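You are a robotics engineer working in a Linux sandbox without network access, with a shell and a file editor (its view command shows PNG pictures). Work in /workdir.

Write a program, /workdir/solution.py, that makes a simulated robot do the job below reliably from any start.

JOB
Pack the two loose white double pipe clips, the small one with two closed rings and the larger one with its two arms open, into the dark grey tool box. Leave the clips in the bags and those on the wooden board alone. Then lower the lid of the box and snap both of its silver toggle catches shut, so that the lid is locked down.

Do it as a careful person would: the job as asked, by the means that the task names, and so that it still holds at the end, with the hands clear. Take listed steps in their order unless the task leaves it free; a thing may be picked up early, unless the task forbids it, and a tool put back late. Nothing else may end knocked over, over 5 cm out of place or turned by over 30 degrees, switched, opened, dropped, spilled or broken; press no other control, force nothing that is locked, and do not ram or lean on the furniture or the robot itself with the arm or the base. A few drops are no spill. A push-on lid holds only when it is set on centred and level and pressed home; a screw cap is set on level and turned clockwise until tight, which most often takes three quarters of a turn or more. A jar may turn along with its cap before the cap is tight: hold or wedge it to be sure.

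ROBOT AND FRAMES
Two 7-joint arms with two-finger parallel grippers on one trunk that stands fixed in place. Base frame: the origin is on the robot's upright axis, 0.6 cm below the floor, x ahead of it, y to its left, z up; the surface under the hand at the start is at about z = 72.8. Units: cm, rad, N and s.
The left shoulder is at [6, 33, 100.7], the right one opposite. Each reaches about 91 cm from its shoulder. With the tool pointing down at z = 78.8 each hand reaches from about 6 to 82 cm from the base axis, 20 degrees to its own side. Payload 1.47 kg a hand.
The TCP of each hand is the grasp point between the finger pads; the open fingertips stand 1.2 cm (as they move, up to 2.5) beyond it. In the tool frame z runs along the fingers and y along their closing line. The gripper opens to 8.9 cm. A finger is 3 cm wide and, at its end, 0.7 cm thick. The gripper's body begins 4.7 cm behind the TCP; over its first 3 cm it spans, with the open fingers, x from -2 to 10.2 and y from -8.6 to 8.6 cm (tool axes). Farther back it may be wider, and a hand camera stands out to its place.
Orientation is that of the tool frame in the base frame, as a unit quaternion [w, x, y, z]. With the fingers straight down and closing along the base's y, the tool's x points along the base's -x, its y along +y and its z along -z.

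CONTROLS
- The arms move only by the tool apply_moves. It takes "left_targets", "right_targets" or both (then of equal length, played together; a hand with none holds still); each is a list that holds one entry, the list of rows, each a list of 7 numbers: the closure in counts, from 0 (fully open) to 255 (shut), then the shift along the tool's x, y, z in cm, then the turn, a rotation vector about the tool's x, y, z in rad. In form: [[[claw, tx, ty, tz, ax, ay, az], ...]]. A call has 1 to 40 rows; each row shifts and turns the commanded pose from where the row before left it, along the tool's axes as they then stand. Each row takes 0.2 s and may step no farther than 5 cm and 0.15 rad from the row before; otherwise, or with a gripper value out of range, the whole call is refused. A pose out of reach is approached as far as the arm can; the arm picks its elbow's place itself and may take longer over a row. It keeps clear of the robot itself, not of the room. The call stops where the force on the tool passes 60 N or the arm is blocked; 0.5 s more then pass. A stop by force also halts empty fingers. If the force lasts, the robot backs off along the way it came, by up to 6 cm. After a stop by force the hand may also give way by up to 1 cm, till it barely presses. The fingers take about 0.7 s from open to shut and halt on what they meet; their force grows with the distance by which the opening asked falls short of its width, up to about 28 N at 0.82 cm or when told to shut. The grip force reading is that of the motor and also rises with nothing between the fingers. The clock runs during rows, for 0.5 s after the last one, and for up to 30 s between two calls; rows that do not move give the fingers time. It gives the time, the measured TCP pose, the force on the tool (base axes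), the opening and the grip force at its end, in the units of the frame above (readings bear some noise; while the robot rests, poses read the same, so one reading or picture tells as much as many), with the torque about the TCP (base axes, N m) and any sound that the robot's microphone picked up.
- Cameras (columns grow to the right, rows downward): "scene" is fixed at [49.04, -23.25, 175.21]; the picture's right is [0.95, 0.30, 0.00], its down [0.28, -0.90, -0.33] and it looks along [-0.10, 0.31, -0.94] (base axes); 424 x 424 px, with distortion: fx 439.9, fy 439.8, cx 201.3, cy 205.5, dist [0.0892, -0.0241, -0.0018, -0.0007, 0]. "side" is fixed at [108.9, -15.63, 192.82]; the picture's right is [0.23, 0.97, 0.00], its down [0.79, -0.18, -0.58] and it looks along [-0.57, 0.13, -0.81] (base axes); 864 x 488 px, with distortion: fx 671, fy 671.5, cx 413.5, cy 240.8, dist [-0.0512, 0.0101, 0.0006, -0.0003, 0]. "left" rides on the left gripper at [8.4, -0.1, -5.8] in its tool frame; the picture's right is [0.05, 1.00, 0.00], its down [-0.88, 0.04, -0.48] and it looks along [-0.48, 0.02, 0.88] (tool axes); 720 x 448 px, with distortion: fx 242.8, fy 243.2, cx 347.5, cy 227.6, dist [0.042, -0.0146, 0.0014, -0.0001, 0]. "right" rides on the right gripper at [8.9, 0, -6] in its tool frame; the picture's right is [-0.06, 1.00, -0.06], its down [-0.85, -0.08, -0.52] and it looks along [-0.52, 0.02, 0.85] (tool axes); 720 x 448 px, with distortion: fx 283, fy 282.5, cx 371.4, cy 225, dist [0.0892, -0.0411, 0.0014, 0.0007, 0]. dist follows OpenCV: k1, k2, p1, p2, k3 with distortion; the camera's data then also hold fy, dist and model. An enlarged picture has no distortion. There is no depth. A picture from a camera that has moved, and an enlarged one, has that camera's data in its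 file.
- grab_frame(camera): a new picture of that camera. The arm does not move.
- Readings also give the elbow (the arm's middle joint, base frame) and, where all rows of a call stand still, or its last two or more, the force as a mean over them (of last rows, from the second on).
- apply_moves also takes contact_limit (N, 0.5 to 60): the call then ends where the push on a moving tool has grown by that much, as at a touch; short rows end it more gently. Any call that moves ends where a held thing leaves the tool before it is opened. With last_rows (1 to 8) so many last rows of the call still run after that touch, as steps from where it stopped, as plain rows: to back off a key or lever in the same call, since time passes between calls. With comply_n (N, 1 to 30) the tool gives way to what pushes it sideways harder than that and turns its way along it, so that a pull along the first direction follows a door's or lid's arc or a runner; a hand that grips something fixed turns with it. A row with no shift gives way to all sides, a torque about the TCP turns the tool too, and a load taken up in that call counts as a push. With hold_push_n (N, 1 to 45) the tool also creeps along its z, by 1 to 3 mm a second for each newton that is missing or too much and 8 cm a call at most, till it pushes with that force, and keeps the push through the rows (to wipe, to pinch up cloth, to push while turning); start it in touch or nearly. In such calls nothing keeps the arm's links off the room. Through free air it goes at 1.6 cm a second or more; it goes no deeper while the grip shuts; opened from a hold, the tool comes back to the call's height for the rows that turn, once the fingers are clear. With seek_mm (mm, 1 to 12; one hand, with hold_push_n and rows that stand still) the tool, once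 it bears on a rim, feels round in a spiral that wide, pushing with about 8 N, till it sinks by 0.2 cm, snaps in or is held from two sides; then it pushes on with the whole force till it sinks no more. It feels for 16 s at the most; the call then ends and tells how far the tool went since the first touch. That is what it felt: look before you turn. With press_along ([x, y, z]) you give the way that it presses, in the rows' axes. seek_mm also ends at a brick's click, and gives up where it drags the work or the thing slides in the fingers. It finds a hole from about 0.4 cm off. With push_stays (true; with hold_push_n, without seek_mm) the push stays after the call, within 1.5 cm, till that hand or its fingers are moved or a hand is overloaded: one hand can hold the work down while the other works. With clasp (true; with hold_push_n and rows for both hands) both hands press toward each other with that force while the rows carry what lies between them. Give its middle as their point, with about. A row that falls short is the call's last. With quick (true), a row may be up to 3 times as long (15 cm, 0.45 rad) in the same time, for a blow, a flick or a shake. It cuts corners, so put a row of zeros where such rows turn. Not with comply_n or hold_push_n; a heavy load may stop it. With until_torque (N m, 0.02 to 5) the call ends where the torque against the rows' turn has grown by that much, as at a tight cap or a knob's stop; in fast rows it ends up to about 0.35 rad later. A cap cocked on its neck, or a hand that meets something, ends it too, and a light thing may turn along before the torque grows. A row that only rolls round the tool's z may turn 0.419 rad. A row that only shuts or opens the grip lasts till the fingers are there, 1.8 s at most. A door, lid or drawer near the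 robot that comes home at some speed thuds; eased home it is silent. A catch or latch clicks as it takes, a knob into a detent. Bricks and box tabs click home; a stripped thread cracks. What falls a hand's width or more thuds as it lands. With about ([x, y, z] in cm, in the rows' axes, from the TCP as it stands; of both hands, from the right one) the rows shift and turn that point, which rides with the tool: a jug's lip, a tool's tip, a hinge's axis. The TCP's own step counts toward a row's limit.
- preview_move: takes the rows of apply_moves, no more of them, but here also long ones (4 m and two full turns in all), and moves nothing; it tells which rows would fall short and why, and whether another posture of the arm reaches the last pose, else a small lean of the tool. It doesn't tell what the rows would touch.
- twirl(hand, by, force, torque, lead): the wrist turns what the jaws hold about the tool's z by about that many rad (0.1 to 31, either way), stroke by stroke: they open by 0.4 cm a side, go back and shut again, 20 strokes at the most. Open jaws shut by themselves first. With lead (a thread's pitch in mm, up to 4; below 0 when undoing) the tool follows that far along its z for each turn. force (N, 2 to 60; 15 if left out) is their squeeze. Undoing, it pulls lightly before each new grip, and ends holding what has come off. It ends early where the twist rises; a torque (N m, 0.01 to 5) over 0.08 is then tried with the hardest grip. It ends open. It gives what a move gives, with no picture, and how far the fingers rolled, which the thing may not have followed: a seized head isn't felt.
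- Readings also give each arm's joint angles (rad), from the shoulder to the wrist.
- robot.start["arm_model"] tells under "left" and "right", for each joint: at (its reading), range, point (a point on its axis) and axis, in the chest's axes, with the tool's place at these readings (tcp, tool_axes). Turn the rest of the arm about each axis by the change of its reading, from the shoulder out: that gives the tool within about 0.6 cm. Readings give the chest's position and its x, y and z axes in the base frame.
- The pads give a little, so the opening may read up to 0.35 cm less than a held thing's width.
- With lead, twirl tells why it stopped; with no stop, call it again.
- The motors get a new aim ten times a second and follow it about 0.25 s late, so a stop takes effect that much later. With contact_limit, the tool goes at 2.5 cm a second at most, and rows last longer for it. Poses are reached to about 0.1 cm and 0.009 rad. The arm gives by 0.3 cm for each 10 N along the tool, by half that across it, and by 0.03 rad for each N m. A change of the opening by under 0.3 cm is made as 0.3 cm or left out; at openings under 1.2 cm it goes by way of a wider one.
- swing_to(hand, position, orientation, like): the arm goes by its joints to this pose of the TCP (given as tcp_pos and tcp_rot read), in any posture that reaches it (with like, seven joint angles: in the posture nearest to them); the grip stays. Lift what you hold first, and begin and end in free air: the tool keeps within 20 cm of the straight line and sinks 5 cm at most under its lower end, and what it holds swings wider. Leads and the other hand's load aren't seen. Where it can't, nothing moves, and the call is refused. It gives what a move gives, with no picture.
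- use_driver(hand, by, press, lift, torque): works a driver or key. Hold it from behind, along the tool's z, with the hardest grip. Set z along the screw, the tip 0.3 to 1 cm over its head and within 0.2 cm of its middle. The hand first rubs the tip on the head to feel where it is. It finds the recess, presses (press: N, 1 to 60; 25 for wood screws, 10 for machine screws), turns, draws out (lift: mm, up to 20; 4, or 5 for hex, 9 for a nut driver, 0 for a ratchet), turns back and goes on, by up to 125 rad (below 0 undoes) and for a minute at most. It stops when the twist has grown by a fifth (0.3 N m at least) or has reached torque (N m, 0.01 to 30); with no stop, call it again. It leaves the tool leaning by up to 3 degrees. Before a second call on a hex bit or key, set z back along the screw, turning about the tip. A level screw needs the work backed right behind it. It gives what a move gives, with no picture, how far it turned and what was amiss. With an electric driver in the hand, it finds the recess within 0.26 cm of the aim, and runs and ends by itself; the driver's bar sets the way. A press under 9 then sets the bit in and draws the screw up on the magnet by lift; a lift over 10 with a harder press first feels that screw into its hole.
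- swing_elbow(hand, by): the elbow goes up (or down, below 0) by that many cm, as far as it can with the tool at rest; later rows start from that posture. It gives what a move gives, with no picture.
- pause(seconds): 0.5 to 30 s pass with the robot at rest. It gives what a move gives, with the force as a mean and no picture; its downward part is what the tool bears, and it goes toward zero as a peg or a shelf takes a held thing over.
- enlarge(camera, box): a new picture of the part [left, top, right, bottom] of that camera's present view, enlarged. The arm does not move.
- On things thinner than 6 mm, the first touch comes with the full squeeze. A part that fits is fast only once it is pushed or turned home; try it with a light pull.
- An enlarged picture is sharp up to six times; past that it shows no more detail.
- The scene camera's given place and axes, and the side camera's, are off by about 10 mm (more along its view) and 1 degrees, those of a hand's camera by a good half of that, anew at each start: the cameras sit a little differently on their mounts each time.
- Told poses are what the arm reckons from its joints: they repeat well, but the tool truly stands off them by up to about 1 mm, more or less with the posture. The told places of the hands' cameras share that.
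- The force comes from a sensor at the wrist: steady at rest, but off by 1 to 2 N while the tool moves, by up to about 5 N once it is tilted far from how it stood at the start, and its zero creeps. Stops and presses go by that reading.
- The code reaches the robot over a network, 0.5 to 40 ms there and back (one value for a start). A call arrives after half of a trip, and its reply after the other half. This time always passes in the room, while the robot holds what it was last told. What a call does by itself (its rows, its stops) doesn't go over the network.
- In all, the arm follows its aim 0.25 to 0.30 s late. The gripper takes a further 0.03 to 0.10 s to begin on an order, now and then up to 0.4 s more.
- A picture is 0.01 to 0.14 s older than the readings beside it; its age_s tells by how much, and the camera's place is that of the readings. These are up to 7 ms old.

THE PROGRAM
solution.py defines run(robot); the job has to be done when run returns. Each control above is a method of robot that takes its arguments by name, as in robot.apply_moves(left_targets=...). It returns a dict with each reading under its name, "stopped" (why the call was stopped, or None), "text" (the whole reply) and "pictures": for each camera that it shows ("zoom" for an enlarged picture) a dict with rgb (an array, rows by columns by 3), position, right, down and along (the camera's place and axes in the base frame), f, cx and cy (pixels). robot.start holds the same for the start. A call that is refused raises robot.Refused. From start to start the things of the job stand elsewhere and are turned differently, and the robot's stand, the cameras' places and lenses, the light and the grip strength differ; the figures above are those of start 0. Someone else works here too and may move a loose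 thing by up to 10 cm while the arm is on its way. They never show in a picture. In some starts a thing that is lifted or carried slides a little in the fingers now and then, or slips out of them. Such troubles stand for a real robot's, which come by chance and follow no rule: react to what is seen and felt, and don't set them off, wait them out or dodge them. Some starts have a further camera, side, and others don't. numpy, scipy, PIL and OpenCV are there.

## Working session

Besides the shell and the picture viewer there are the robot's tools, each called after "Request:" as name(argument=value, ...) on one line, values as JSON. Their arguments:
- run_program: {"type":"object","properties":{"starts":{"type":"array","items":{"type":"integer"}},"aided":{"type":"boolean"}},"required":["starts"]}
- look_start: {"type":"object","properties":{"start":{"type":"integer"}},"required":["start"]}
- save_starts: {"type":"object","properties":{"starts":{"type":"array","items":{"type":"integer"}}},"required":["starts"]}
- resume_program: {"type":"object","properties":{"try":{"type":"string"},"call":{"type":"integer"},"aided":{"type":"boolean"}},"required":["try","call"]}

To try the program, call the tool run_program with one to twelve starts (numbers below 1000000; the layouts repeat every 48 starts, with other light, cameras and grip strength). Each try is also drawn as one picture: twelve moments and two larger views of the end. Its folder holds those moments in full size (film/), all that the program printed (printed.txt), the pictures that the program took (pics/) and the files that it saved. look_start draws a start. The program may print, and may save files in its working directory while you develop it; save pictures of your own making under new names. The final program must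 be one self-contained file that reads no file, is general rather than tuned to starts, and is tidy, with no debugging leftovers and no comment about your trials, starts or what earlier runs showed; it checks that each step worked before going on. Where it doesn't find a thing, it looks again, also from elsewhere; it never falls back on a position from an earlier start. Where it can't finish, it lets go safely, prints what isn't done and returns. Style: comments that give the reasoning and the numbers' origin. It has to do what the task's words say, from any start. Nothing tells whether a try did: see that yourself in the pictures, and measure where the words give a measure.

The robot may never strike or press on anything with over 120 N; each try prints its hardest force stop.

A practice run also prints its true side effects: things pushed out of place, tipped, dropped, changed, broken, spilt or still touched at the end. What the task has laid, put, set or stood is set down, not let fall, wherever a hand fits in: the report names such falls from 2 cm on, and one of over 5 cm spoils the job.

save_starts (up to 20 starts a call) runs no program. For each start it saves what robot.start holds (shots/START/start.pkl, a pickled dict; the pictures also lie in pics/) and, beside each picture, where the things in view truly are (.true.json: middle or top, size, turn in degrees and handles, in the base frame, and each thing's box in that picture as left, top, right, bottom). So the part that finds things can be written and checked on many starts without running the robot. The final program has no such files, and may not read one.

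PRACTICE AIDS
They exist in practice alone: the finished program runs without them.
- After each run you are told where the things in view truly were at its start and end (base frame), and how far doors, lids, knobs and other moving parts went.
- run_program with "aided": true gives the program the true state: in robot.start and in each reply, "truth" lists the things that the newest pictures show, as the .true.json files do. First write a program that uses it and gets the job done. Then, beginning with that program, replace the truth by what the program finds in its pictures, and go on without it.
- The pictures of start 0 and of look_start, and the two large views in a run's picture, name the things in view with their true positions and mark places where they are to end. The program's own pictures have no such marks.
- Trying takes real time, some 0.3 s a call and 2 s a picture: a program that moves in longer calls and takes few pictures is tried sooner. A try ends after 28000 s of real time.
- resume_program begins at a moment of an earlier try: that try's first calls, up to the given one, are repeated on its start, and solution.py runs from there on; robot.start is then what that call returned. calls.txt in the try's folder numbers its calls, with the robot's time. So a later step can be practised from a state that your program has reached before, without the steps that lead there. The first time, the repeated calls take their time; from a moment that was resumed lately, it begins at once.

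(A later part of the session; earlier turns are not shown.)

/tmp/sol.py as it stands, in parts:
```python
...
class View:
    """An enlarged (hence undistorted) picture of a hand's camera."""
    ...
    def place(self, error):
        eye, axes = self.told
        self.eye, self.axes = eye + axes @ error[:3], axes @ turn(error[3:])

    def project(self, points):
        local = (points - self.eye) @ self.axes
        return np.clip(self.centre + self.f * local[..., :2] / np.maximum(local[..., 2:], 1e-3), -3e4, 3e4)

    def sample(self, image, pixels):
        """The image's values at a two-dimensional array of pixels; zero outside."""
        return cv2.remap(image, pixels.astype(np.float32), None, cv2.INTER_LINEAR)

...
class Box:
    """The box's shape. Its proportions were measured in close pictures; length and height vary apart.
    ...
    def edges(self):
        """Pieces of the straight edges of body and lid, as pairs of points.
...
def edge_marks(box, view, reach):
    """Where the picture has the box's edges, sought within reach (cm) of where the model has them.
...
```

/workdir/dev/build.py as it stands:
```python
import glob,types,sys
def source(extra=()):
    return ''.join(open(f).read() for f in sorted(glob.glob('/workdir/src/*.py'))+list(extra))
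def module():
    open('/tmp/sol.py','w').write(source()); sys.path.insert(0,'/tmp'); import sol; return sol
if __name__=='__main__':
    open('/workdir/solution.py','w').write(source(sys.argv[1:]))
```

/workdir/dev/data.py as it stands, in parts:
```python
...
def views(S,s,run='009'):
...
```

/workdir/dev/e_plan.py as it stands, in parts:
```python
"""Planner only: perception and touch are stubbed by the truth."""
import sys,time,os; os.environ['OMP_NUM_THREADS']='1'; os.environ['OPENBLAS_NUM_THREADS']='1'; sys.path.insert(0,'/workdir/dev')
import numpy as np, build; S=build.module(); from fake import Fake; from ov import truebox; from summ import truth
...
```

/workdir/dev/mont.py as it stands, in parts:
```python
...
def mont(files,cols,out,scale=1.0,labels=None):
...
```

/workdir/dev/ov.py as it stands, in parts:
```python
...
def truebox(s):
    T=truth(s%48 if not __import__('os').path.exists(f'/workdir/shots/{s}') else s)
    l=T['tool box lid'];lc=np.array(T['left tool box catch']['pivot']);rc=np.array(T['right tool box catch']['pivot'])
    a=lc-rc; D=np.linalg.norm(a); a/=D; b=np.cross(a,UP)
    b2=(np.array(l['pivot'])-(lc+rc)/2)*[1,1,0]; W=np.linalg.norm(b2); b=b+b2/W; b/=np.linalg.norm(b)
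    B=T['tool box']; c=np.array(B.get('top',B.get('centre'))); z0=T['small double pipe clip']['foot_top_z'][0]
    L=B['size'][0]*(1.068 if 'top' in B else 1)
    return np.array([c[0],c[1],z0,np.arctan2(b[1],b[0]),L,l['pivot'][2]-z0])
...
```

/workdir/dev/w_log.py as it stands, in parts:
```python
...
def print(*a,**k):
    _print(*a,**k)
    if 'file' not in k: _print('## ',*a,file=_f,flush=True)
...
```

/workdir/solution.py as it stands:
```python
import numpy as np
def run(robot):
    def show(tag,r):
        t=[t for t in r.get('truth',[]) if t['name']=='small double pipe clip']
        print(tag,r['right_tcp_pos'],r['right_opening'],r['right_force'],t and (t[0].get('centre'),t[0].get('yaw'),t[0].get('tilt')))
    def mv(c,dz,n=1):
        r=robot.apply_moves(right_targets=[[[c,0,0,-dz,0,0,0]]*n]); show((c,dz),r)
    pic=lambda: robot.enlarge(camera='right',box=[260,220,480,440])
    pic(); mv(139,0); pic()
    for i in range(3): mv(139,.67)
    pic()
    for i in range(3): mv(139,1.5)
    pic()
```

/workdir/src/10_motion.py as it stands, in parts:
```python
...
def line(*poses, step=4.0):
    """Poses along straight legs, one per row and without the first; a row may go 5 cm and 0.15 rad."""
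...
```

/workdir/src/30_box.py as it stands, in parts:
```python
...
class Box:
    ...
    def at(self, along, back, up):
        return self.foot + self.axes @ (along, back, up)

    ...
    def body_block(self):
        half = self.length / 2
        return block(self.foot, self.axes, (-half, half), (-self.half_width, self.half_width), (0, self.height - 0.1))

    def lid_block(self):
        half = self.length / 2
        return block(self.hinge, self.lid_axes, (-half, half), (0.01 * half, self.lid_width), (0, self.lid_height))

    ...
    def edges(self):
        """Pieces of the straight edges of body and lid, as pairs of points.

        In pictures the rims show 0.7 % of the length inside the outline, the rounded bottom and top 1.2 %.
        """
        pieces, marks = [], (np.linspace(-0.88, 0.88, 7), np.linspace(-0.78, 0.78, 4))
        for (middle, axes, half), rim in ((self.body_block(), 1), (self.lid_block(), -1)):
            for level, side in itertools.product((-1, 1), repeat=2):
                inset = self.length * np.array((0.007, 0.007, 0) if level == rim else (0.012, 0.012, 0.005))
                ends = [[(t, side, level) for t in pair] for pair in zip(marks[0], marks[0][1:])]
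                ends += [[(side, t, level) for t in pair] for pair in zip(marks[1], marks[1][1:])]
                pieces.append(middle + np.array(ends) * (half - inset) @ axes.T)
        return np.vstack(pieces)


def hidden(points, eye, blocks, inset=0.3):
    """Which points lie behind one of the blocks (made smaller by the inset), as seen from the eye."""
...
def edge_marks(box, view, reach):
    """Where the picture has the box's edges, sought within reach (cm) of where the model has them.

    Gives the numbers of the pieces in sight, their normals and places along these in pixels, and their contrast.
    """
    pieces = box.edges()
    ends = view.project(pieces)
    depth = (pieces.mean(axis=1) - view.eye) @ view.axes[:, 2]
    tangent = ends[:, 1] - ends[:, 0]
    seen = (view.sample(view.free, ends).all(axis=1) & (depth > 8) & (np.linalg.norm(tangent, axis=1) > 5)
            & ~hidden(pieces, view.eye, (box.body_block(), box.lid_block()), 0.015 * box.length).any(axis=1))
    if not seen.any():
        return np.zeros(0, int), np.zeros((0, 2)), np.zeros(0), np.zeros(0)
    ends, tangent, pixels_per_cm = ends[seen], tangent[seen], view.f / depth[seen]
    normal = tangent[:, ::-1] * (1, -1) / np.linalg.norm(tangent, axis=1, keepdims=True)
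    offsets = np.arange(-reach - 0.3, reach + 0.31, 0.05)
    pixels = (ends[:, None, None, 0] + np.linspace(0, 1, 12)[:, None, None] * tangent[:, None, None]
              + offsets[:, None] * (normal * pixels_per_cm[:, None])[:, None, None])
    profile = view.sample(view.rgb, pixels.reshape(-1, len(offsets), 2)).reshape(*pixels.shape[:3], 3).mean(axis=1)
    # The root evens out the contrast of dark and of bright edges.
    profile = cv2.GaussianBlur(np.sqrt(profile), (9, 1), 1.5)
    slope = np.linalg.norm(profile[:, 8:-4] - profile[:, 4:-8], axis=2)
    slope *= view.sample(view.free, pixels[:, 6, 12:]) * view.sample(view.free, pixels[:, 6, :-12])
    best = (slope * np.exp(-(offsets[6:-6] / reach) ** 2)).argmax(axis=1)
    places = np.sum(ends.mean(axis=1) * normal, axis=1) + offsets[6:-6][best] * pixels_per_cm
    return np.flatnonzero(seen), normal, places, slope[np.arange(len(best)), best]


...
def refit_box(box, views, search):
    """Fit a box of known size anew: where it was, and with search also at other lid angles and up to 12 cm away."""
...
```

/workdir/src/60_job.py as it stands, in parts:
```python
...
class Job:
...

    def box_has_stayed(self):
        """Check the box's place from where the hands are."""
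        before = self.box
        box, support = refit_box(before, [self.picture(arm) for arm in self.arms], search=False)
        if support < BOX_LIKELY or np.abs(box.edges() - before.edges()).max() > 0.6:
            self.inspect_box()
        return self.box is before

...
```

Request:
resume_program(try="011_start7", call=30, aided=true)

```text
start 7: the program ran to its end; ended at 74 s after 11 calls; force stops 0; side effects: none; picture: runs/012_start7/film.png
truly, at the start (base frame, cm): small double pipe clip middle [46.7, -33.6, 72.6], turned -91.0 degrees; tool box top [50.2, -5.7, 72.3], turned 66.0 degrees; large double pipe clip middle [61.9, -42.7, 72.7], turned -74.0 degrees; tool box lid middle [35.8, 0.6, 92.1], turned to 105.0 degrees (shut 0.0, open 105.0); left tool box catch middle [57.2, -19.7, 81.0], turned to 80.0 degrees (shut 0.0, open 80.0); right tool box catch middle [65.2, -1.3, 81.0], turned to 80.0 degrees (shut 0.0, open 80.0)
truly, at the end (base frame, cm): small double pipe clip middle [47.0, -15.3, 73.0], turned 135.0 degrees; tool box top [50.2, -5.7, 72.3], turned 66.0 degrees; large double pipe clip middle [61.9, -42.7, 72.7], turned -74.0 degrees; tool box lid middle [35.8, 0.6, 92.1], turned to 105.0 degrees (shut 0.0, open 105.0); left tool box catch middle [57.2, -19.7, 81.0], turned to 80.0 degrees (shut 0.0, open 80.0); right tool box catch middle [65.2, -1.3, 81.0], turned to 80.0 degrees (shut 0.0, open 80.0); small loose clip left lid middle [47.2, -17.6, 73.0], turned to -0.0 degrees (shut 0.0, open 150.0); small clip jaw middle [48.2, -17.7, 73.0], turned to -5.0 degrees (shut -5.0, open 20.0); small loose clip right lid middle [44.7, -15.0, 73.0], turned to -0.0 degrees (shut 0.0, open 150.0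); small clip jaw middle [44.5, -14.0, 73.0], turned to -5.0 degrees (shut -5.0, open 20.0); tool box middle [50.2, -5.7, 77.6], turned 66.0 degrees; waste pipe adaptor middle [53.3, -43.1, 74.1], turned -130.0 degrees; large loose clip left lid middle [63.1, -38.8, 72.7], turned to 97.0 degrees (shut 0.0, open 150.0); large clip jaw middle [62.6, -41.8, 72.7], turned to -5.0 degrees (shut -5.0, open 20.0); large clip jaw middle [62.9, -43.0, 72.7], turned to -5.0 degrees (shut -5.0, open 20.0); clear pipe clip bag middle [77.3, -25.9, 74.9], turned -98.0 degrees
truly, parts that move: tool box lid turns from 0 (shut) to 105 (open) degrees: 105 at the start, 105 to 105 on the way, 105 at the end; left tool box catch turns from 0 (shut) to 80 (open) degrees: 80 at the start, 80 to 80 on the way, 80 at the end; right tool box catch turns from 0 (shut) to 80 (open) degrees: 80 at the start, 80 to 80 on the way, 80 at the end; small loose clip right lid turns from 0 (shut) to 150 (open) degrees: -0 at the start, -0 to -0 on the way, -0 at the end; small loose clip left lid turns from 0 (shut) to 150 (open) degrees: -0 at the start, -0 to -0 on the way, -0 at the end; large loose clip left lid turns from 0 (shut) to 150 (open) degrees: 97 at the start, 97 to 97 on the way, 97 at the end; large clip jaw turns from -5 (shut) to 20 (open) degrees: -5 at the start, -5 to -5 on the way, -5 at the end; large clip jaw turns from -5 (shut) to 20 (open) degrees: -5 at the start, -5 to -5 on the way, -5 at the end
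(139, 0) [47.46, -15.58, 75.13] 4.05 [-0.2, -0.2, -0.2] ([47.3, -14.8, 73.2], 119.0, 1)
(139, 0.67) [47.44, -15.61, 75.76] 4.05 [-0.4, -0.1, -0.3] ([47.3, -14.8, 73.8], 119.0, 1)
(139, 0.67) [47.47, -15.62, 76.47] 4.05 [-0.3, -0.2, -0.1] ([47.4, -14.8, 74.5], 119.0, 1)
(139, 0.67) [47.51, -15.56, 77.11] 4.05 [-0.3, -0.3, -0.3] ([47.4, -14.7, 75.2], 119.0, 1)
(139, 1.5) [47.52, -15.6, 78.6] 4.05 [-0.2, -0.3, 0.0] ([47.0, -15.3, 73.0], 135.0, 0)
(139, 1.5) [47.49, -15.62, 80.12] 4.05 [-0.5, -0.1, -0.1] ([47.0, -15.3, 73.0], 135.0, 0)
(139, 1.5) [47.52, -15.64, 81.64] 4.05 [-0.5, -0.2, 0.0] ([47.0, -15.3, 73.0], 135.0, 0)
```

```bash
cd /workdir && cat dev/mont.py | head -20; ls runs/012_start7/pics | tail -12; python3 -c "
import sys,glob,cv2; sys.path.insert(0,'dev')
from mont import mont
F=sorted(glob.glob('runs/012_start7/pics/*zoom.png'))[-4:]
mont([cv2.resize(cv2.imread(f),(440,440)) for f in F],4,'/tmp/a.png')"
```

```text
import sys,cv2,numpy as np
def mont(files,cols,out,scale=1.0,labels=None):
    ims=[cv2.imread(f) if isinstance(f,str) else f for f in files]
    ims=[cv2.resize(i,None,fx=scale,fy=scale,interpolation=cv2.INTER_AREA if scale<1 else cv2.INTER_CUBIC) for i in ims]
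    h=max(i.shape[0] for i in ims);w=max(i.shape[1] for i in ims)
    rows=(len(ims)+cols-1)//cols
    M=np.zeros((rows*h,cols*w,3),np.uint8)
    for k,i in enumerate(ims):
        if i.ndim==2: i=cv2.cvtColor(i,cv2.COLOR_GRAY2BGR)
        i=np.ascontiguousarray(i)
        if labels: cv2.putText(i,str(labels[k]),(4,16),0,0.55,(0,255,255),1,cv2.LINE_AA)
        M[k//cols*h:k//cols*h+i.shape[0],k%cols*w:k%cols*w+i.shape[1]]=i
    cv2.imwrite(out,M)
if __name__=='__main__':
    mont(sys.argv[4:],int(sys.argv[2]),sys.argv[1],float(sys.argv[3]),[f.split('/')[-3]+'/'+f.split('/')[-1][:-4] for f in sys.argv[4:]])
040_zoom.json
040_zoom.png
042_zoom.json
042_zoom.png
046_zoom.json
046_zoom.png
051_zoom.json
051_zoom.png
```

View /tmp/a.png

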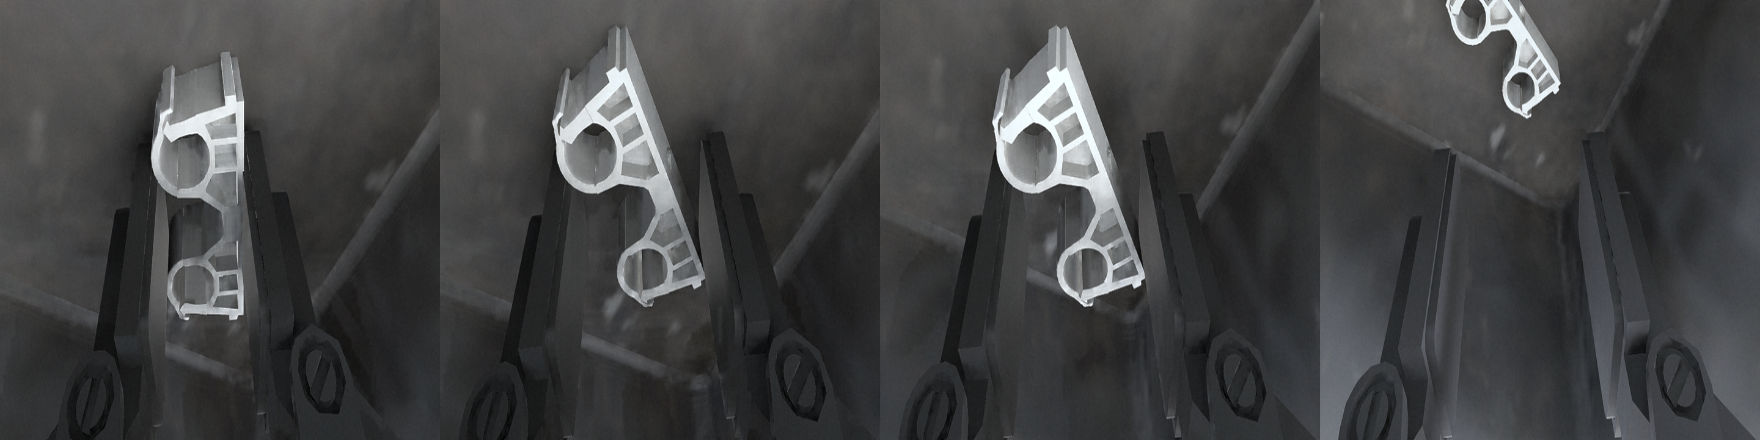

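```bash
cd /workdir && awk '/lower_lid\/inspect_box/{f=1} f' runs/011_start35/log.txt | grep -v "picture\|approach_catch/grip\|raise_elbow" | sed 's/ [SL]=[^ ]*//g' | cut -c1-170 | awk '/Trying/{exit} 1'; echo; awk '/lower_lid\/take_lid/{f=1} f' runs/011_start7/log.txt | grep -v "picture\|approach_catch/grip\|raise_elbow" | sed 's/ [SL]=[^ ]*//g' | cut -c1-170 | awk '/Trying/{exit} 1'
```

```text
55 t110 lower_lid/inspect_box/aim L 4 [ 50.58  31.2  124.21] F [-0.1  0.1 -0.6] op 8.88   
56 t113 lower_lid/inspect_box/aim R 10 [ 51.08  -8.72 122.72] F [-0.1  1.   1. ] op 8.88   
   > refit_box [ 65.54  12.34   0.38  44.55  12.23 104.85] z79.05 sup 0.88 (0.1s)
59 t116 lower_lid/park/aim R 10 [ 36.66 -39.02 125.92] F [0.3 1.1 0.7] op 8.88   
61 t120 lower_lid/approach_lid L 8 [ 77.82  34.41 113.78] F [-0.6 -0.2 -0.1] op 8.88   
   > refit_box [ 65.62  12.36   0.83  44.55  12.23 105.48] z79.05 sup 0.64 (0.1s)
64 t123 lower_lid/take_lid/grip L 1 [ 77.89  34.31 113.63] F [ 0.1  0.3 -0.4] op 3.0   
65 t126 lower_lid/take_lid L 4 [ 81.88  34.42 109.08] F [ 0.   0.2 -0.3] op 3.0   
66 t127 lower_lid/take_lid/grip L 1 [ 81.87  34.37 109.08] F [-0.2  0.  -0.2] op 0.68   B=65.6,12.2,-89.0,0
67 t132 lower_lid/swing_lid L 10 [ 69.54  34.25 108.04] F [ 0.6  1.3 -1.3] op 0.68   B=65.5,12.1,-89.0,0 lid=66.1
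68 t136 lower_lid/approach_lid R 12 [ 72.22 -15.42 109.51] F [ 0.  -0.5  0.6] op 8.88   lid=66.4
69 t136 lower_lid/take_lid/grip R 1 [ 72.2  -15.46 109.6 ] F [-0.2 -0.7  0.9] op 8.88   
70 t139 lower_lid/take_lid R 4 [ 72.18  -9.49 109.62] F [ 0.  -0.4  1.1] op 8.88   
71 t141 lower_lid/take_lid/grip R 1 [ 72.24  -9.68 109.81] F [ 2.5 -1.7  3.3] op 5.4   B=65.4,12.2,-89.0,0 lid=65.9
72 t142 lower_lid/leave_lid/grip L 1 [ 69.47  34.29 108.05] F [-0.3  0.7 -0.7] op 3.04   lid=65.8
73 t145 lower_lid/leave_lid L 4 [ 63.63  34.27 109.06] F [-0.4  0.3 -0.7] op 3.04   B=65.4,12.3,-89.0,0 lid=65.6
74 t149 lower_lid/park/aim L 14 [ 37.9   40.52 124.21] F [ 0.   0.3 -0.5] op 3.04   B=65.3,12.3,-89.0,0
76 t158 lower_lid/swing_lid R 14 [59.35 -9.37 97.63] F [-0.2 -3.1  1.2] op 5.4   B=65.3,12.7,-89.0,0 lid=10.9
77 t159 lower_lid/leave_lid/grip R 1 [59.33 -9.23 97.57] F [-0.1  0.7 -2.3] op 5.92   lid=10.1
78 t164 lower_lid/leave_lid R 19 [ 58.94 -13.55  98.75] F [-0.1 -0.4  0.7] op 8.88  HEARD:click B=65.3,12.4,-89.0,0 lid=-0.0
79 t166 snap/inspect_box/aim L 4 [ 50.51  31.36 124.19] F [-0.1  0.4 -0.6] op 3.04   
80 t169 snap/inspect_box/aim R 10 [ 51.23  -8.64 122.76] F [-0.1  1.   0.8] op 8.88   
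   > refit_box [64.83 12.52  1.08 44.58 12.25  0.29] z79.05 sup 0.70 (0.1s)
83 t172 approach_catch/park/aim L 5 [ 37.86  40.63 124.16] F [ 0.   0.3 -0.4] op 3.04   
86 t176 snap/approach_catch R 9 [42.4  -0.53 91.89] F [-0.4  0.7  0.5] op 0.0   
87 t180 snap/approach_catch L 15 [ 70.36   0.46 103.46] F [ 0.5  0.4 -0.3] op 0.0   
   > approach_catch z [ 0.    0.64 -0.76] holder [0.27 0.12 0.46] z [ 0.11  0.21 -0.97] (0.3s)
88 t185 snap/feel L 24 [70.3   0.55 99.52] F [0.6 0.2 0.8] op 0.0 STOP:the force on the tool changed by  
   > feel 0.11 (0.0s)
89 t186 snap/bear_down L 3 [70.6   0.38 99.51] F [-7.   5.2 20.2] op 0.0   B=65.5,12.2,-89.0,0
90 t194 snap R 26 [49.95 -0.44 93.99] F [-0.1  1.1  0.7] op 0.0   B=66.0,11.9,-88.0,0 cr=3.6
91 t194 snap R 1 [50.01 -0.39 93.99] F [-1.9  0.4  0.7] op 0.0   cr=3.2
92 t195 snap R 1 [50.06 -0.38 93.97] F [-3.7  0.3  1.1] op 0.0   cr=2.9
93 t196 snap R 1 [50.19 -0.37 94.02] F [-3.4 -0.1  1.1] op 0.0   cr=1.3
94 t196 snap R 1 [50.3  -0.32 93.97] F [-4.2  0.   1.1] op 0.0   cr=0.9
95 t197 snap R 1 [50.33 -0.31 93.97] F [-6.2 -0.5  1.2] op 0.0  HEARD:click cr=0.7
96 t199 snap R 2 [46.61 -0.49 95.91] F [-0.2  1.1  0.6] op 0.0   cr=0.0
97 t200 snap L 2 [ 70.78   0.22 100.31] F [ 0.6  0.4 -0.3] op 0.0   B=65.9,12.0,-88.0,0

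64 t132 lower_lid/take_lid/grip L 1 [45.13 22.17 96.67] F [ 0.2 -3.4 -3.3] op 8.89   
65 t135 lower_lid/take_lid L 3 [42.75 16.69 96.68] F [ 0.  -3.6 -3.1] op 8.89   
66 t137 lower_lid/take_lid/grip L 1 [42.76 16.65 96.71] F [ 0.  -2.8  0.2] op 5.08   B=50.2,-5.6,67.0,0
67 t147 lower_lid/swing_lid L 23 [60.41  9.   90.15] F [ 0.1 -3.2 -8.5] op 5.08   B=50.2,-5.7,66.0,0 lid=17.0
68 t148 lower_lid/leave_lid/grip L 1 [60.41  8.87 90.14] F [ 0.5 -6.  -5.2] op 5.68   lid=15.9
69 t153 lower_lid/leave_lid L 19 [62.9  12.14 91.01] F [ 0.5 -2.9 -2.3] op 8.89  HEARD:click B=50.2,-5.5,67.0,0 lid=-0.0
70 t159 snap/inspect_box/aim L 26 [ 53.58  12.73 118.63] F [ 0.8 -1.2 -1.1] op 8.89   
71 t161 snap/inspect_box/aim R 6 [ 53.15 -30.66 120.18] F [-0.2 -0.1  0. ] op 8.89   
   > refit_box [ 50.48  -5.43 156.65  35.91  11.54  -0.51] z71.93 sup 0.73 (0.1s)
74 t164 approach_catch/park/aim L 10 [ 33.94  40.09 119.13] F [ 1.9 -0.9 -1.6] op 8.84   
77 t171 snap/approach_catch R 13 [73.33 -4.45 85.31] F [-0.4 -0.1  0.2] op 0.0   
78 t175 snap/approach_catch L 14 [50.31  5.63 95.11] F [ 0.1  0.2 -0.3] op 0.0   
   > approach_catch z [ 0.29  0.12 -0.95] holder [0.28 0.13 0.53] z [ 0.  0. -1.] (0.3s)
79 t180 snap/feel L 24 [50.3   5.67 91.03] F [ 0.  -0.1  0.5] op 0.0 STOP:the force on the tool changed by  
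   > feel 0.04 (0.0s)
80 t181 snap/bear_down L 3 [50.5   5.54 91.01] F [-8.6  7.6 30.2] op 0.0   B=50.4,-5.6,67.0,0
81 t189 snap R 26 [66.19 -1.85 87.03] F [11.5  1.4  0.1] op 0.0   B=50.4,-5.6,66.0,0 cr=3.5
82 t189 snap R 1 [66.17 -1.93 87.04] F [13.4  1.  -0.4] op 0.0   B=50.4,-5.7,66.0,0 cr=3.4
83 t190 snap R 1 [66.16 -1.94 87.04] F [14.1  0.7 -0.6] op 0.0   cr=3.3
84 t191 snap R 1 [66.12 -2.   87.03] F [15.8  0.2 -1.1] op 0.0   B=50.3,-5.7,66.0,0 cr=3.2
85 t192 snap R 1 [66.1  -2.02 87.03] F [16.4 -0.3 -1.3] op 0.0   cr=3.1
86 t192 snap R 1 [66.07 -2.07 87.04] F [17.  -1.3 -1.7] op 0.0   B=50.3,-5.8,66.0,0 cr=3.0
87 t193 snap R 1 [66.05 -2.08 87.04] F [18.3 -1.2 -2.2] op 0.0   B=50.2,-5.8,66.0,0 cr=2.9
88 t194 snap R 1 [65.87 -2.03 87.1 ] F [17.4 -1.5 -1.3] op 0.0   cr=0.7
89 t195 snap R 1 [65.84 -2.03 87.11] F [19.6 -1.4 -1. ] op 0.0  HEARD:click cr=0.5
90 t196 snap R 2 [68.59 -2.68 89.07] F [-0.5  0.   0.2] op 0.0   cr=0.0
91 t198 snap L 1 [50.02  5.72 93.  ] F [ 0.4  0.2 -0.1] op 0.0   
```

```bash
cd /workdir && cat > dev/rv.py <<'E'
"""Views saved by the wrapper."""
import sys,pickle,glob,cv2,numpy as np; sys.path.insert(0,'/workdir/dev')
import build; S=build.module(); from ov import truebox; from mont import mont
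np.set_printoptions(precision=2,suppress=True,linewidth=200)
class C: pass
def load(d):
    out=[]
    for e in pickle.load(open(f'/workdir/runs/{d}/views.pkl','rb')):
        v=S.View.__new__(S.View); v.rgb=cv2.imdecode(e['rgb'],1); v.f,v.centre,v.told=e['f'],e['centre'],e['told']
        v.free=np.unpackbits(e['free'])[:v.rgb.shape[0]*v.rgb.shape[1]].reshape(v.rgb.shape[:2]); v.camera=C(); v.camera.error=e['error']; v.place(e['error'])
        v.n,v.hand,v.T,v.who=e['n'],e['hand'],e['T'],e['who']; v.box=e['box'] and S.Box(*e['box']); out.append(v)
    return out
def true_box(v,s):
    tb=truebox(s); (x,y),yaw,_=v.T['B']
    return S.Box([x,y,tb[3] if abs((np.degrees(tb[3])-90-yaw+180)%360-180)<.8 else np.radians(yaw+90),tb[4],tb[5],np.radians(v.T['lid'])],tb[2])
def draw(v,b,crop=True,gamma=.7,k=2):
    im=cv2.resize((255*(v.rgb[...,::-1]/255)**gamma).astype('u1'),None,fx=k,fy=k,interpolation=cv2.INTER_CUBIC)
    n=S.edge_marks(b,v,.6)[0]; P=(v.project(b.edges())+.5)*k-.5
    for p in P[n]: cv2.line(im,tuple((p[0]*.7+p[1]*.3).round().astype(int).tolist()),tuple((p[0]*.3+p[1]*.7).round().astype(int).tolist()),(0,255,0),1)
    lo=np.maximum(P.reshape(-1,2).min(0)-40,0).astype(int); hi=(P.reshape(-1,2).max(0)+40).astype(int)
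    return im[lo[1]:hi[1],lo[0]:hi[0]] if crop else im
E
python3 - <<'E'
import sys; sys.path.insert(0,'/workdir/dev')
from rv import *
ims=[]
for s in (0,35):
    V=[v for v in load(f'011_start{s}') if 'snap' in v.who][:2]
    ims+=[draw(v,true_box(v,s)) for v in V]; print(V[0].rgb.shape,true_box(V[0],s).values,V[0].box.values)
mont(ims,2,'/tmp/a.png')
E
```

```text
(450, 720, 3) [52.2  15.1   0.13 40.58 12.5  -0.  ] [52.23 15.21  0.13 40.68 12.55  0.04]
(450, 720, 3) [65.3  12.4   0.01 44.75 12.3  -0.  ] [65.54 12.34  0.01 44.55 12.23  0.04]
```

View /tmp/a.png

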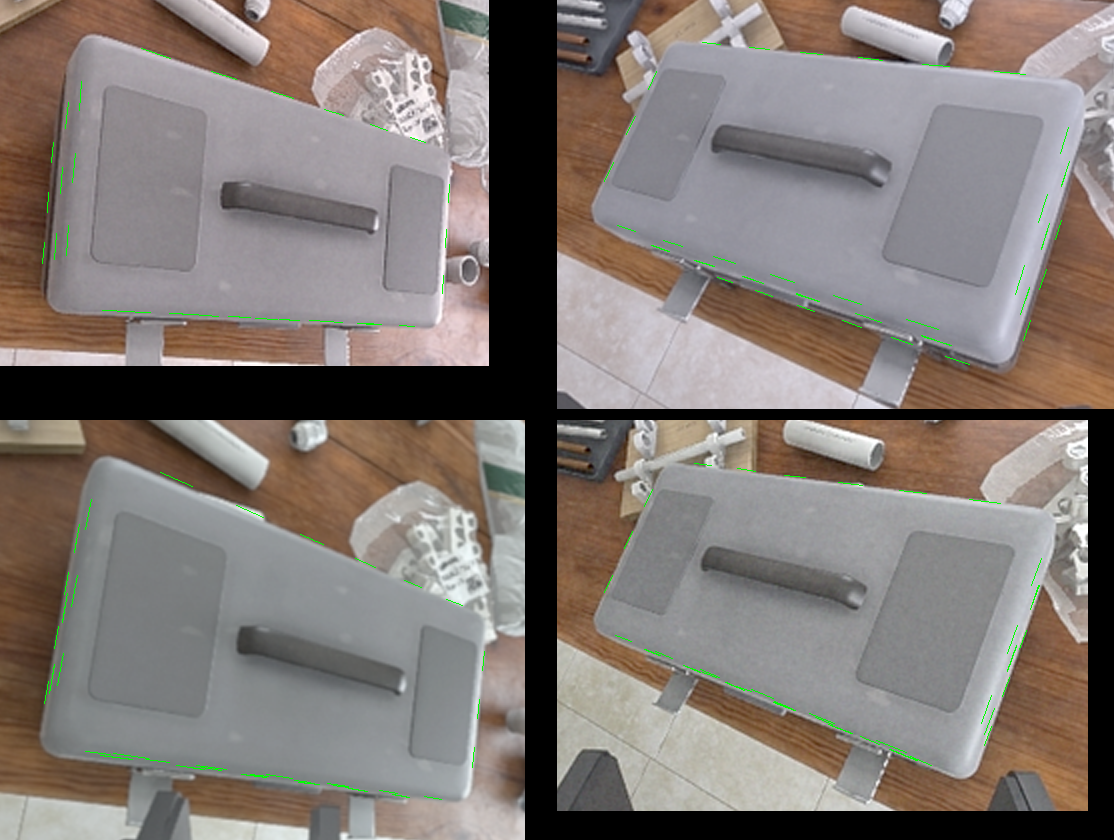

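```bash
cd /workdir && python3 - <<'E'
def sub(p,*pairs):
    s=open(p).read()
    for a,b in zip(pairs[::2],pairs[1::2]):
        assert s.count(a)==1,(p,a,s.count(a)); s=s.replace(a,b)
    open(p,'w').write(s)
open('dev/ed.py','w').write('''def sub(p,*pairs):
    p='/workdir/'+p; s=open(p).read()
    for a,b in zip(pairs[::2],pairs[1::2]):
        assert s.count(a)==1,(p,a,s.count(a)); s=s.replace(a,b)
    open(p,'w').write(s)
def between(p,a,b,new):
    p='/workdir/'+p; s=open(p).read(); i=s.index(a); j=s.index(b,i+1) if b else len(s)
    open(p,'w').write(s[:i]+new+s[j:])
''')
sub('src/30_box.py','''        """Pieces of the straight edges of body and lid, as pairs of points.
''','''        """Pieces of the straight edges as pairs of points: a quarter each for bottom, rim, lid's rim and top.
''','''    seen = (view.sample(view.free, ends).all(axis=1) & (depth > 8) & (np.linalg.norm(tangent, axis=1) > 5)
            & ~hidden(pieces, view.eye, (box.body_block(), box.lid_block()), 0.015 * box.length).any(axis=1))
''','''    # The lid's rounded top edges show only on its outline, where the sight line goes on past them.
    sighted = pieces.copy()
    sighted[-len(pieces) // 4:] += 0.1 * (pieces[-len(pieces) // 4:] - view.eye)
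    seen = (view.sample(view.free, ends).all(axis=1) & (depth > 8) & (np.linalg.norm(tangent, axis=1) > 5)
            & ~hidden(sighted, view.eye, (box.body_block(), box.lid_block()), 0.015 * box.length).any(axis=1))
''')
E
cat > dev/e_closed.py <<'E'
import sys; sys.path.insert(0,'/workdir/dev')
from rv import *
import os
acc={}
for d in sorted(os.listdir('/workdir/runs')):
    if not os.path.exists(f'/workdir/runs/{d}/views.pkl') or d[:3] not in sys.argv: continue
    s=int(d.split('start')[1]); V=[v for v in load(d) if 'inspect_box' in v.who or 'box_has_stayed' in v.who]
    o=[]
    for a,b in list(zip(V[::2],V[1::2]))[:6]:
        t=true_box(a,s); f,sup=S.refit_box(a.box,[a,b],False); e=(f.foot-t.foot)@t.axes
        o.append(f"{'I' if a.who[0]=='inspect_box' else 's'}{np.degrees(t.lid):.0f}:{sup:.2f}[{e[0]:+.1f} {e[1]:+.1f} {np.degrees(f.lid-t.lid):+.1f}]")
        if t.lid<.1:
          for v in (a,b):
            n,nor,pl,c=S.edge_marks(t,v,.8); m=t.edges().mean(1)[n]; px=v.project(m); ctr=v.project(t.at(0,0,t.height))
            off=(pl-(px*nor).sum(1))*np.sign(((px-ctr)*nor).sum(1))*((m-v.eye)@v.axes[:,2])/v.f
            for i,x,cc in zip(n,off,c): acc.setdefault((('bot','rim','lrim','top')[i//18],('end' if i%9>5 else 'neg' if i//9%2==0 else 'pos')),[]).append((x,cc))
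    print(d,*o)
for k in sorted(acc): a=np.array(acc[k]); print(k,len(a),np.percentile(a[:,0],[20,50,80]),np.median(a[:,1]).round(1))
E
python3 dev/e_closed.py 010 011
```

```text
010_start0 s105:0.89[+0.0 +0.2 -0.3] s105:0.83[-0.0 +0.1 -0.5] I105:0.93[-0.2 +0.1 -0.5] s105:0.85[-0.0 +0.2 -0.6] I-0:0.79[-0.3 -0.3 +0.8] I-0:0.83[-0.1 -0.1 -0.4]
010_start35 s105:0.67[+0.0 -0.0 +0.3] s105:0.63[+0.1 +0.0 +0.2] I105:0.87[-0.1 +0.1 -0.2] s105:0.67[-0.2 -0.0 +0.1] I-0:0.34[-6.0 -4.3 +61.0] I-0:0.23[-6.3 -3.9 +63.5]
010_start5 s105:0.84[+0.0 +0.0 -0.4] s105:0.87[-0.0 -0.1 -0.3] I105:0.82[-0.2 +0.1 -0.5] s105:0.82[+0.1 +0.1 +0.0] I-0:0.90[-0.1 -0.2 +1.3] I-0:0.77[-0.0 -0.2 -4.4]
011_start0 s105:0.81[+0.0 +0.1 -0.3] s105:0.87[-0.0 +0.1 -0.6] I105:0.93[-0.1 +0.0 -0.6] s105:0.87[+0.0 +0.1 -0.5] I-0:0.78[-0.1 -0.3 +0.5] I-0:0.82[-0.2 -0.3 +0.4]
011_start35 s105:0.67[-0.0 -0.1 +0.4] s105:0.63[+0.1 -0.1 +0.6] I105:0.88[-0.1 +0.0 -0.2] s105:0.64[-0.2 +0.1 +0.5] I-0:0.78[-0.1 -0.5 +0.3] I-0:0.65[+0.0 -0.4 +0.5]
011_start7 s105:0.83[-0.0 +0.1 +0.0] s105:0.84[-0.0 +0.1 +0.0] I105:0.89[+0.1 +0.1 +0.5] s105:0.91[+0.2 +0.0 +0.1] I-0:0.78[+0.2 -0.2 -0.6] I-0:0.88[+0.1 -0.2 -0.6]
('bot', 'end') 66 [-0.55 -0.1   0.  ] 2.9
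('bot', 'neg') 102 [-0.14  0.05  0.45] 2.2
('lrim', 'end') 66 [0.25 0.33 0.35] 4.2
('lrim', 'pos') 130 [0.25 0.3  0.4 ] 2.4
('rim', 'end') 66 [0.25 0.3  0.35] 4.2
('rim', 'neg') 130 [0.25 0.3  0.4 ] 2.4
('top', 'end') 78 [-0.1  0.   0.1] 3.0
('top', 'neg') 144 [-0.15 -0.05 -0.  ] 3.0
('top', 'pos') 60 [0.2 0.3 0.6] 2.5
```

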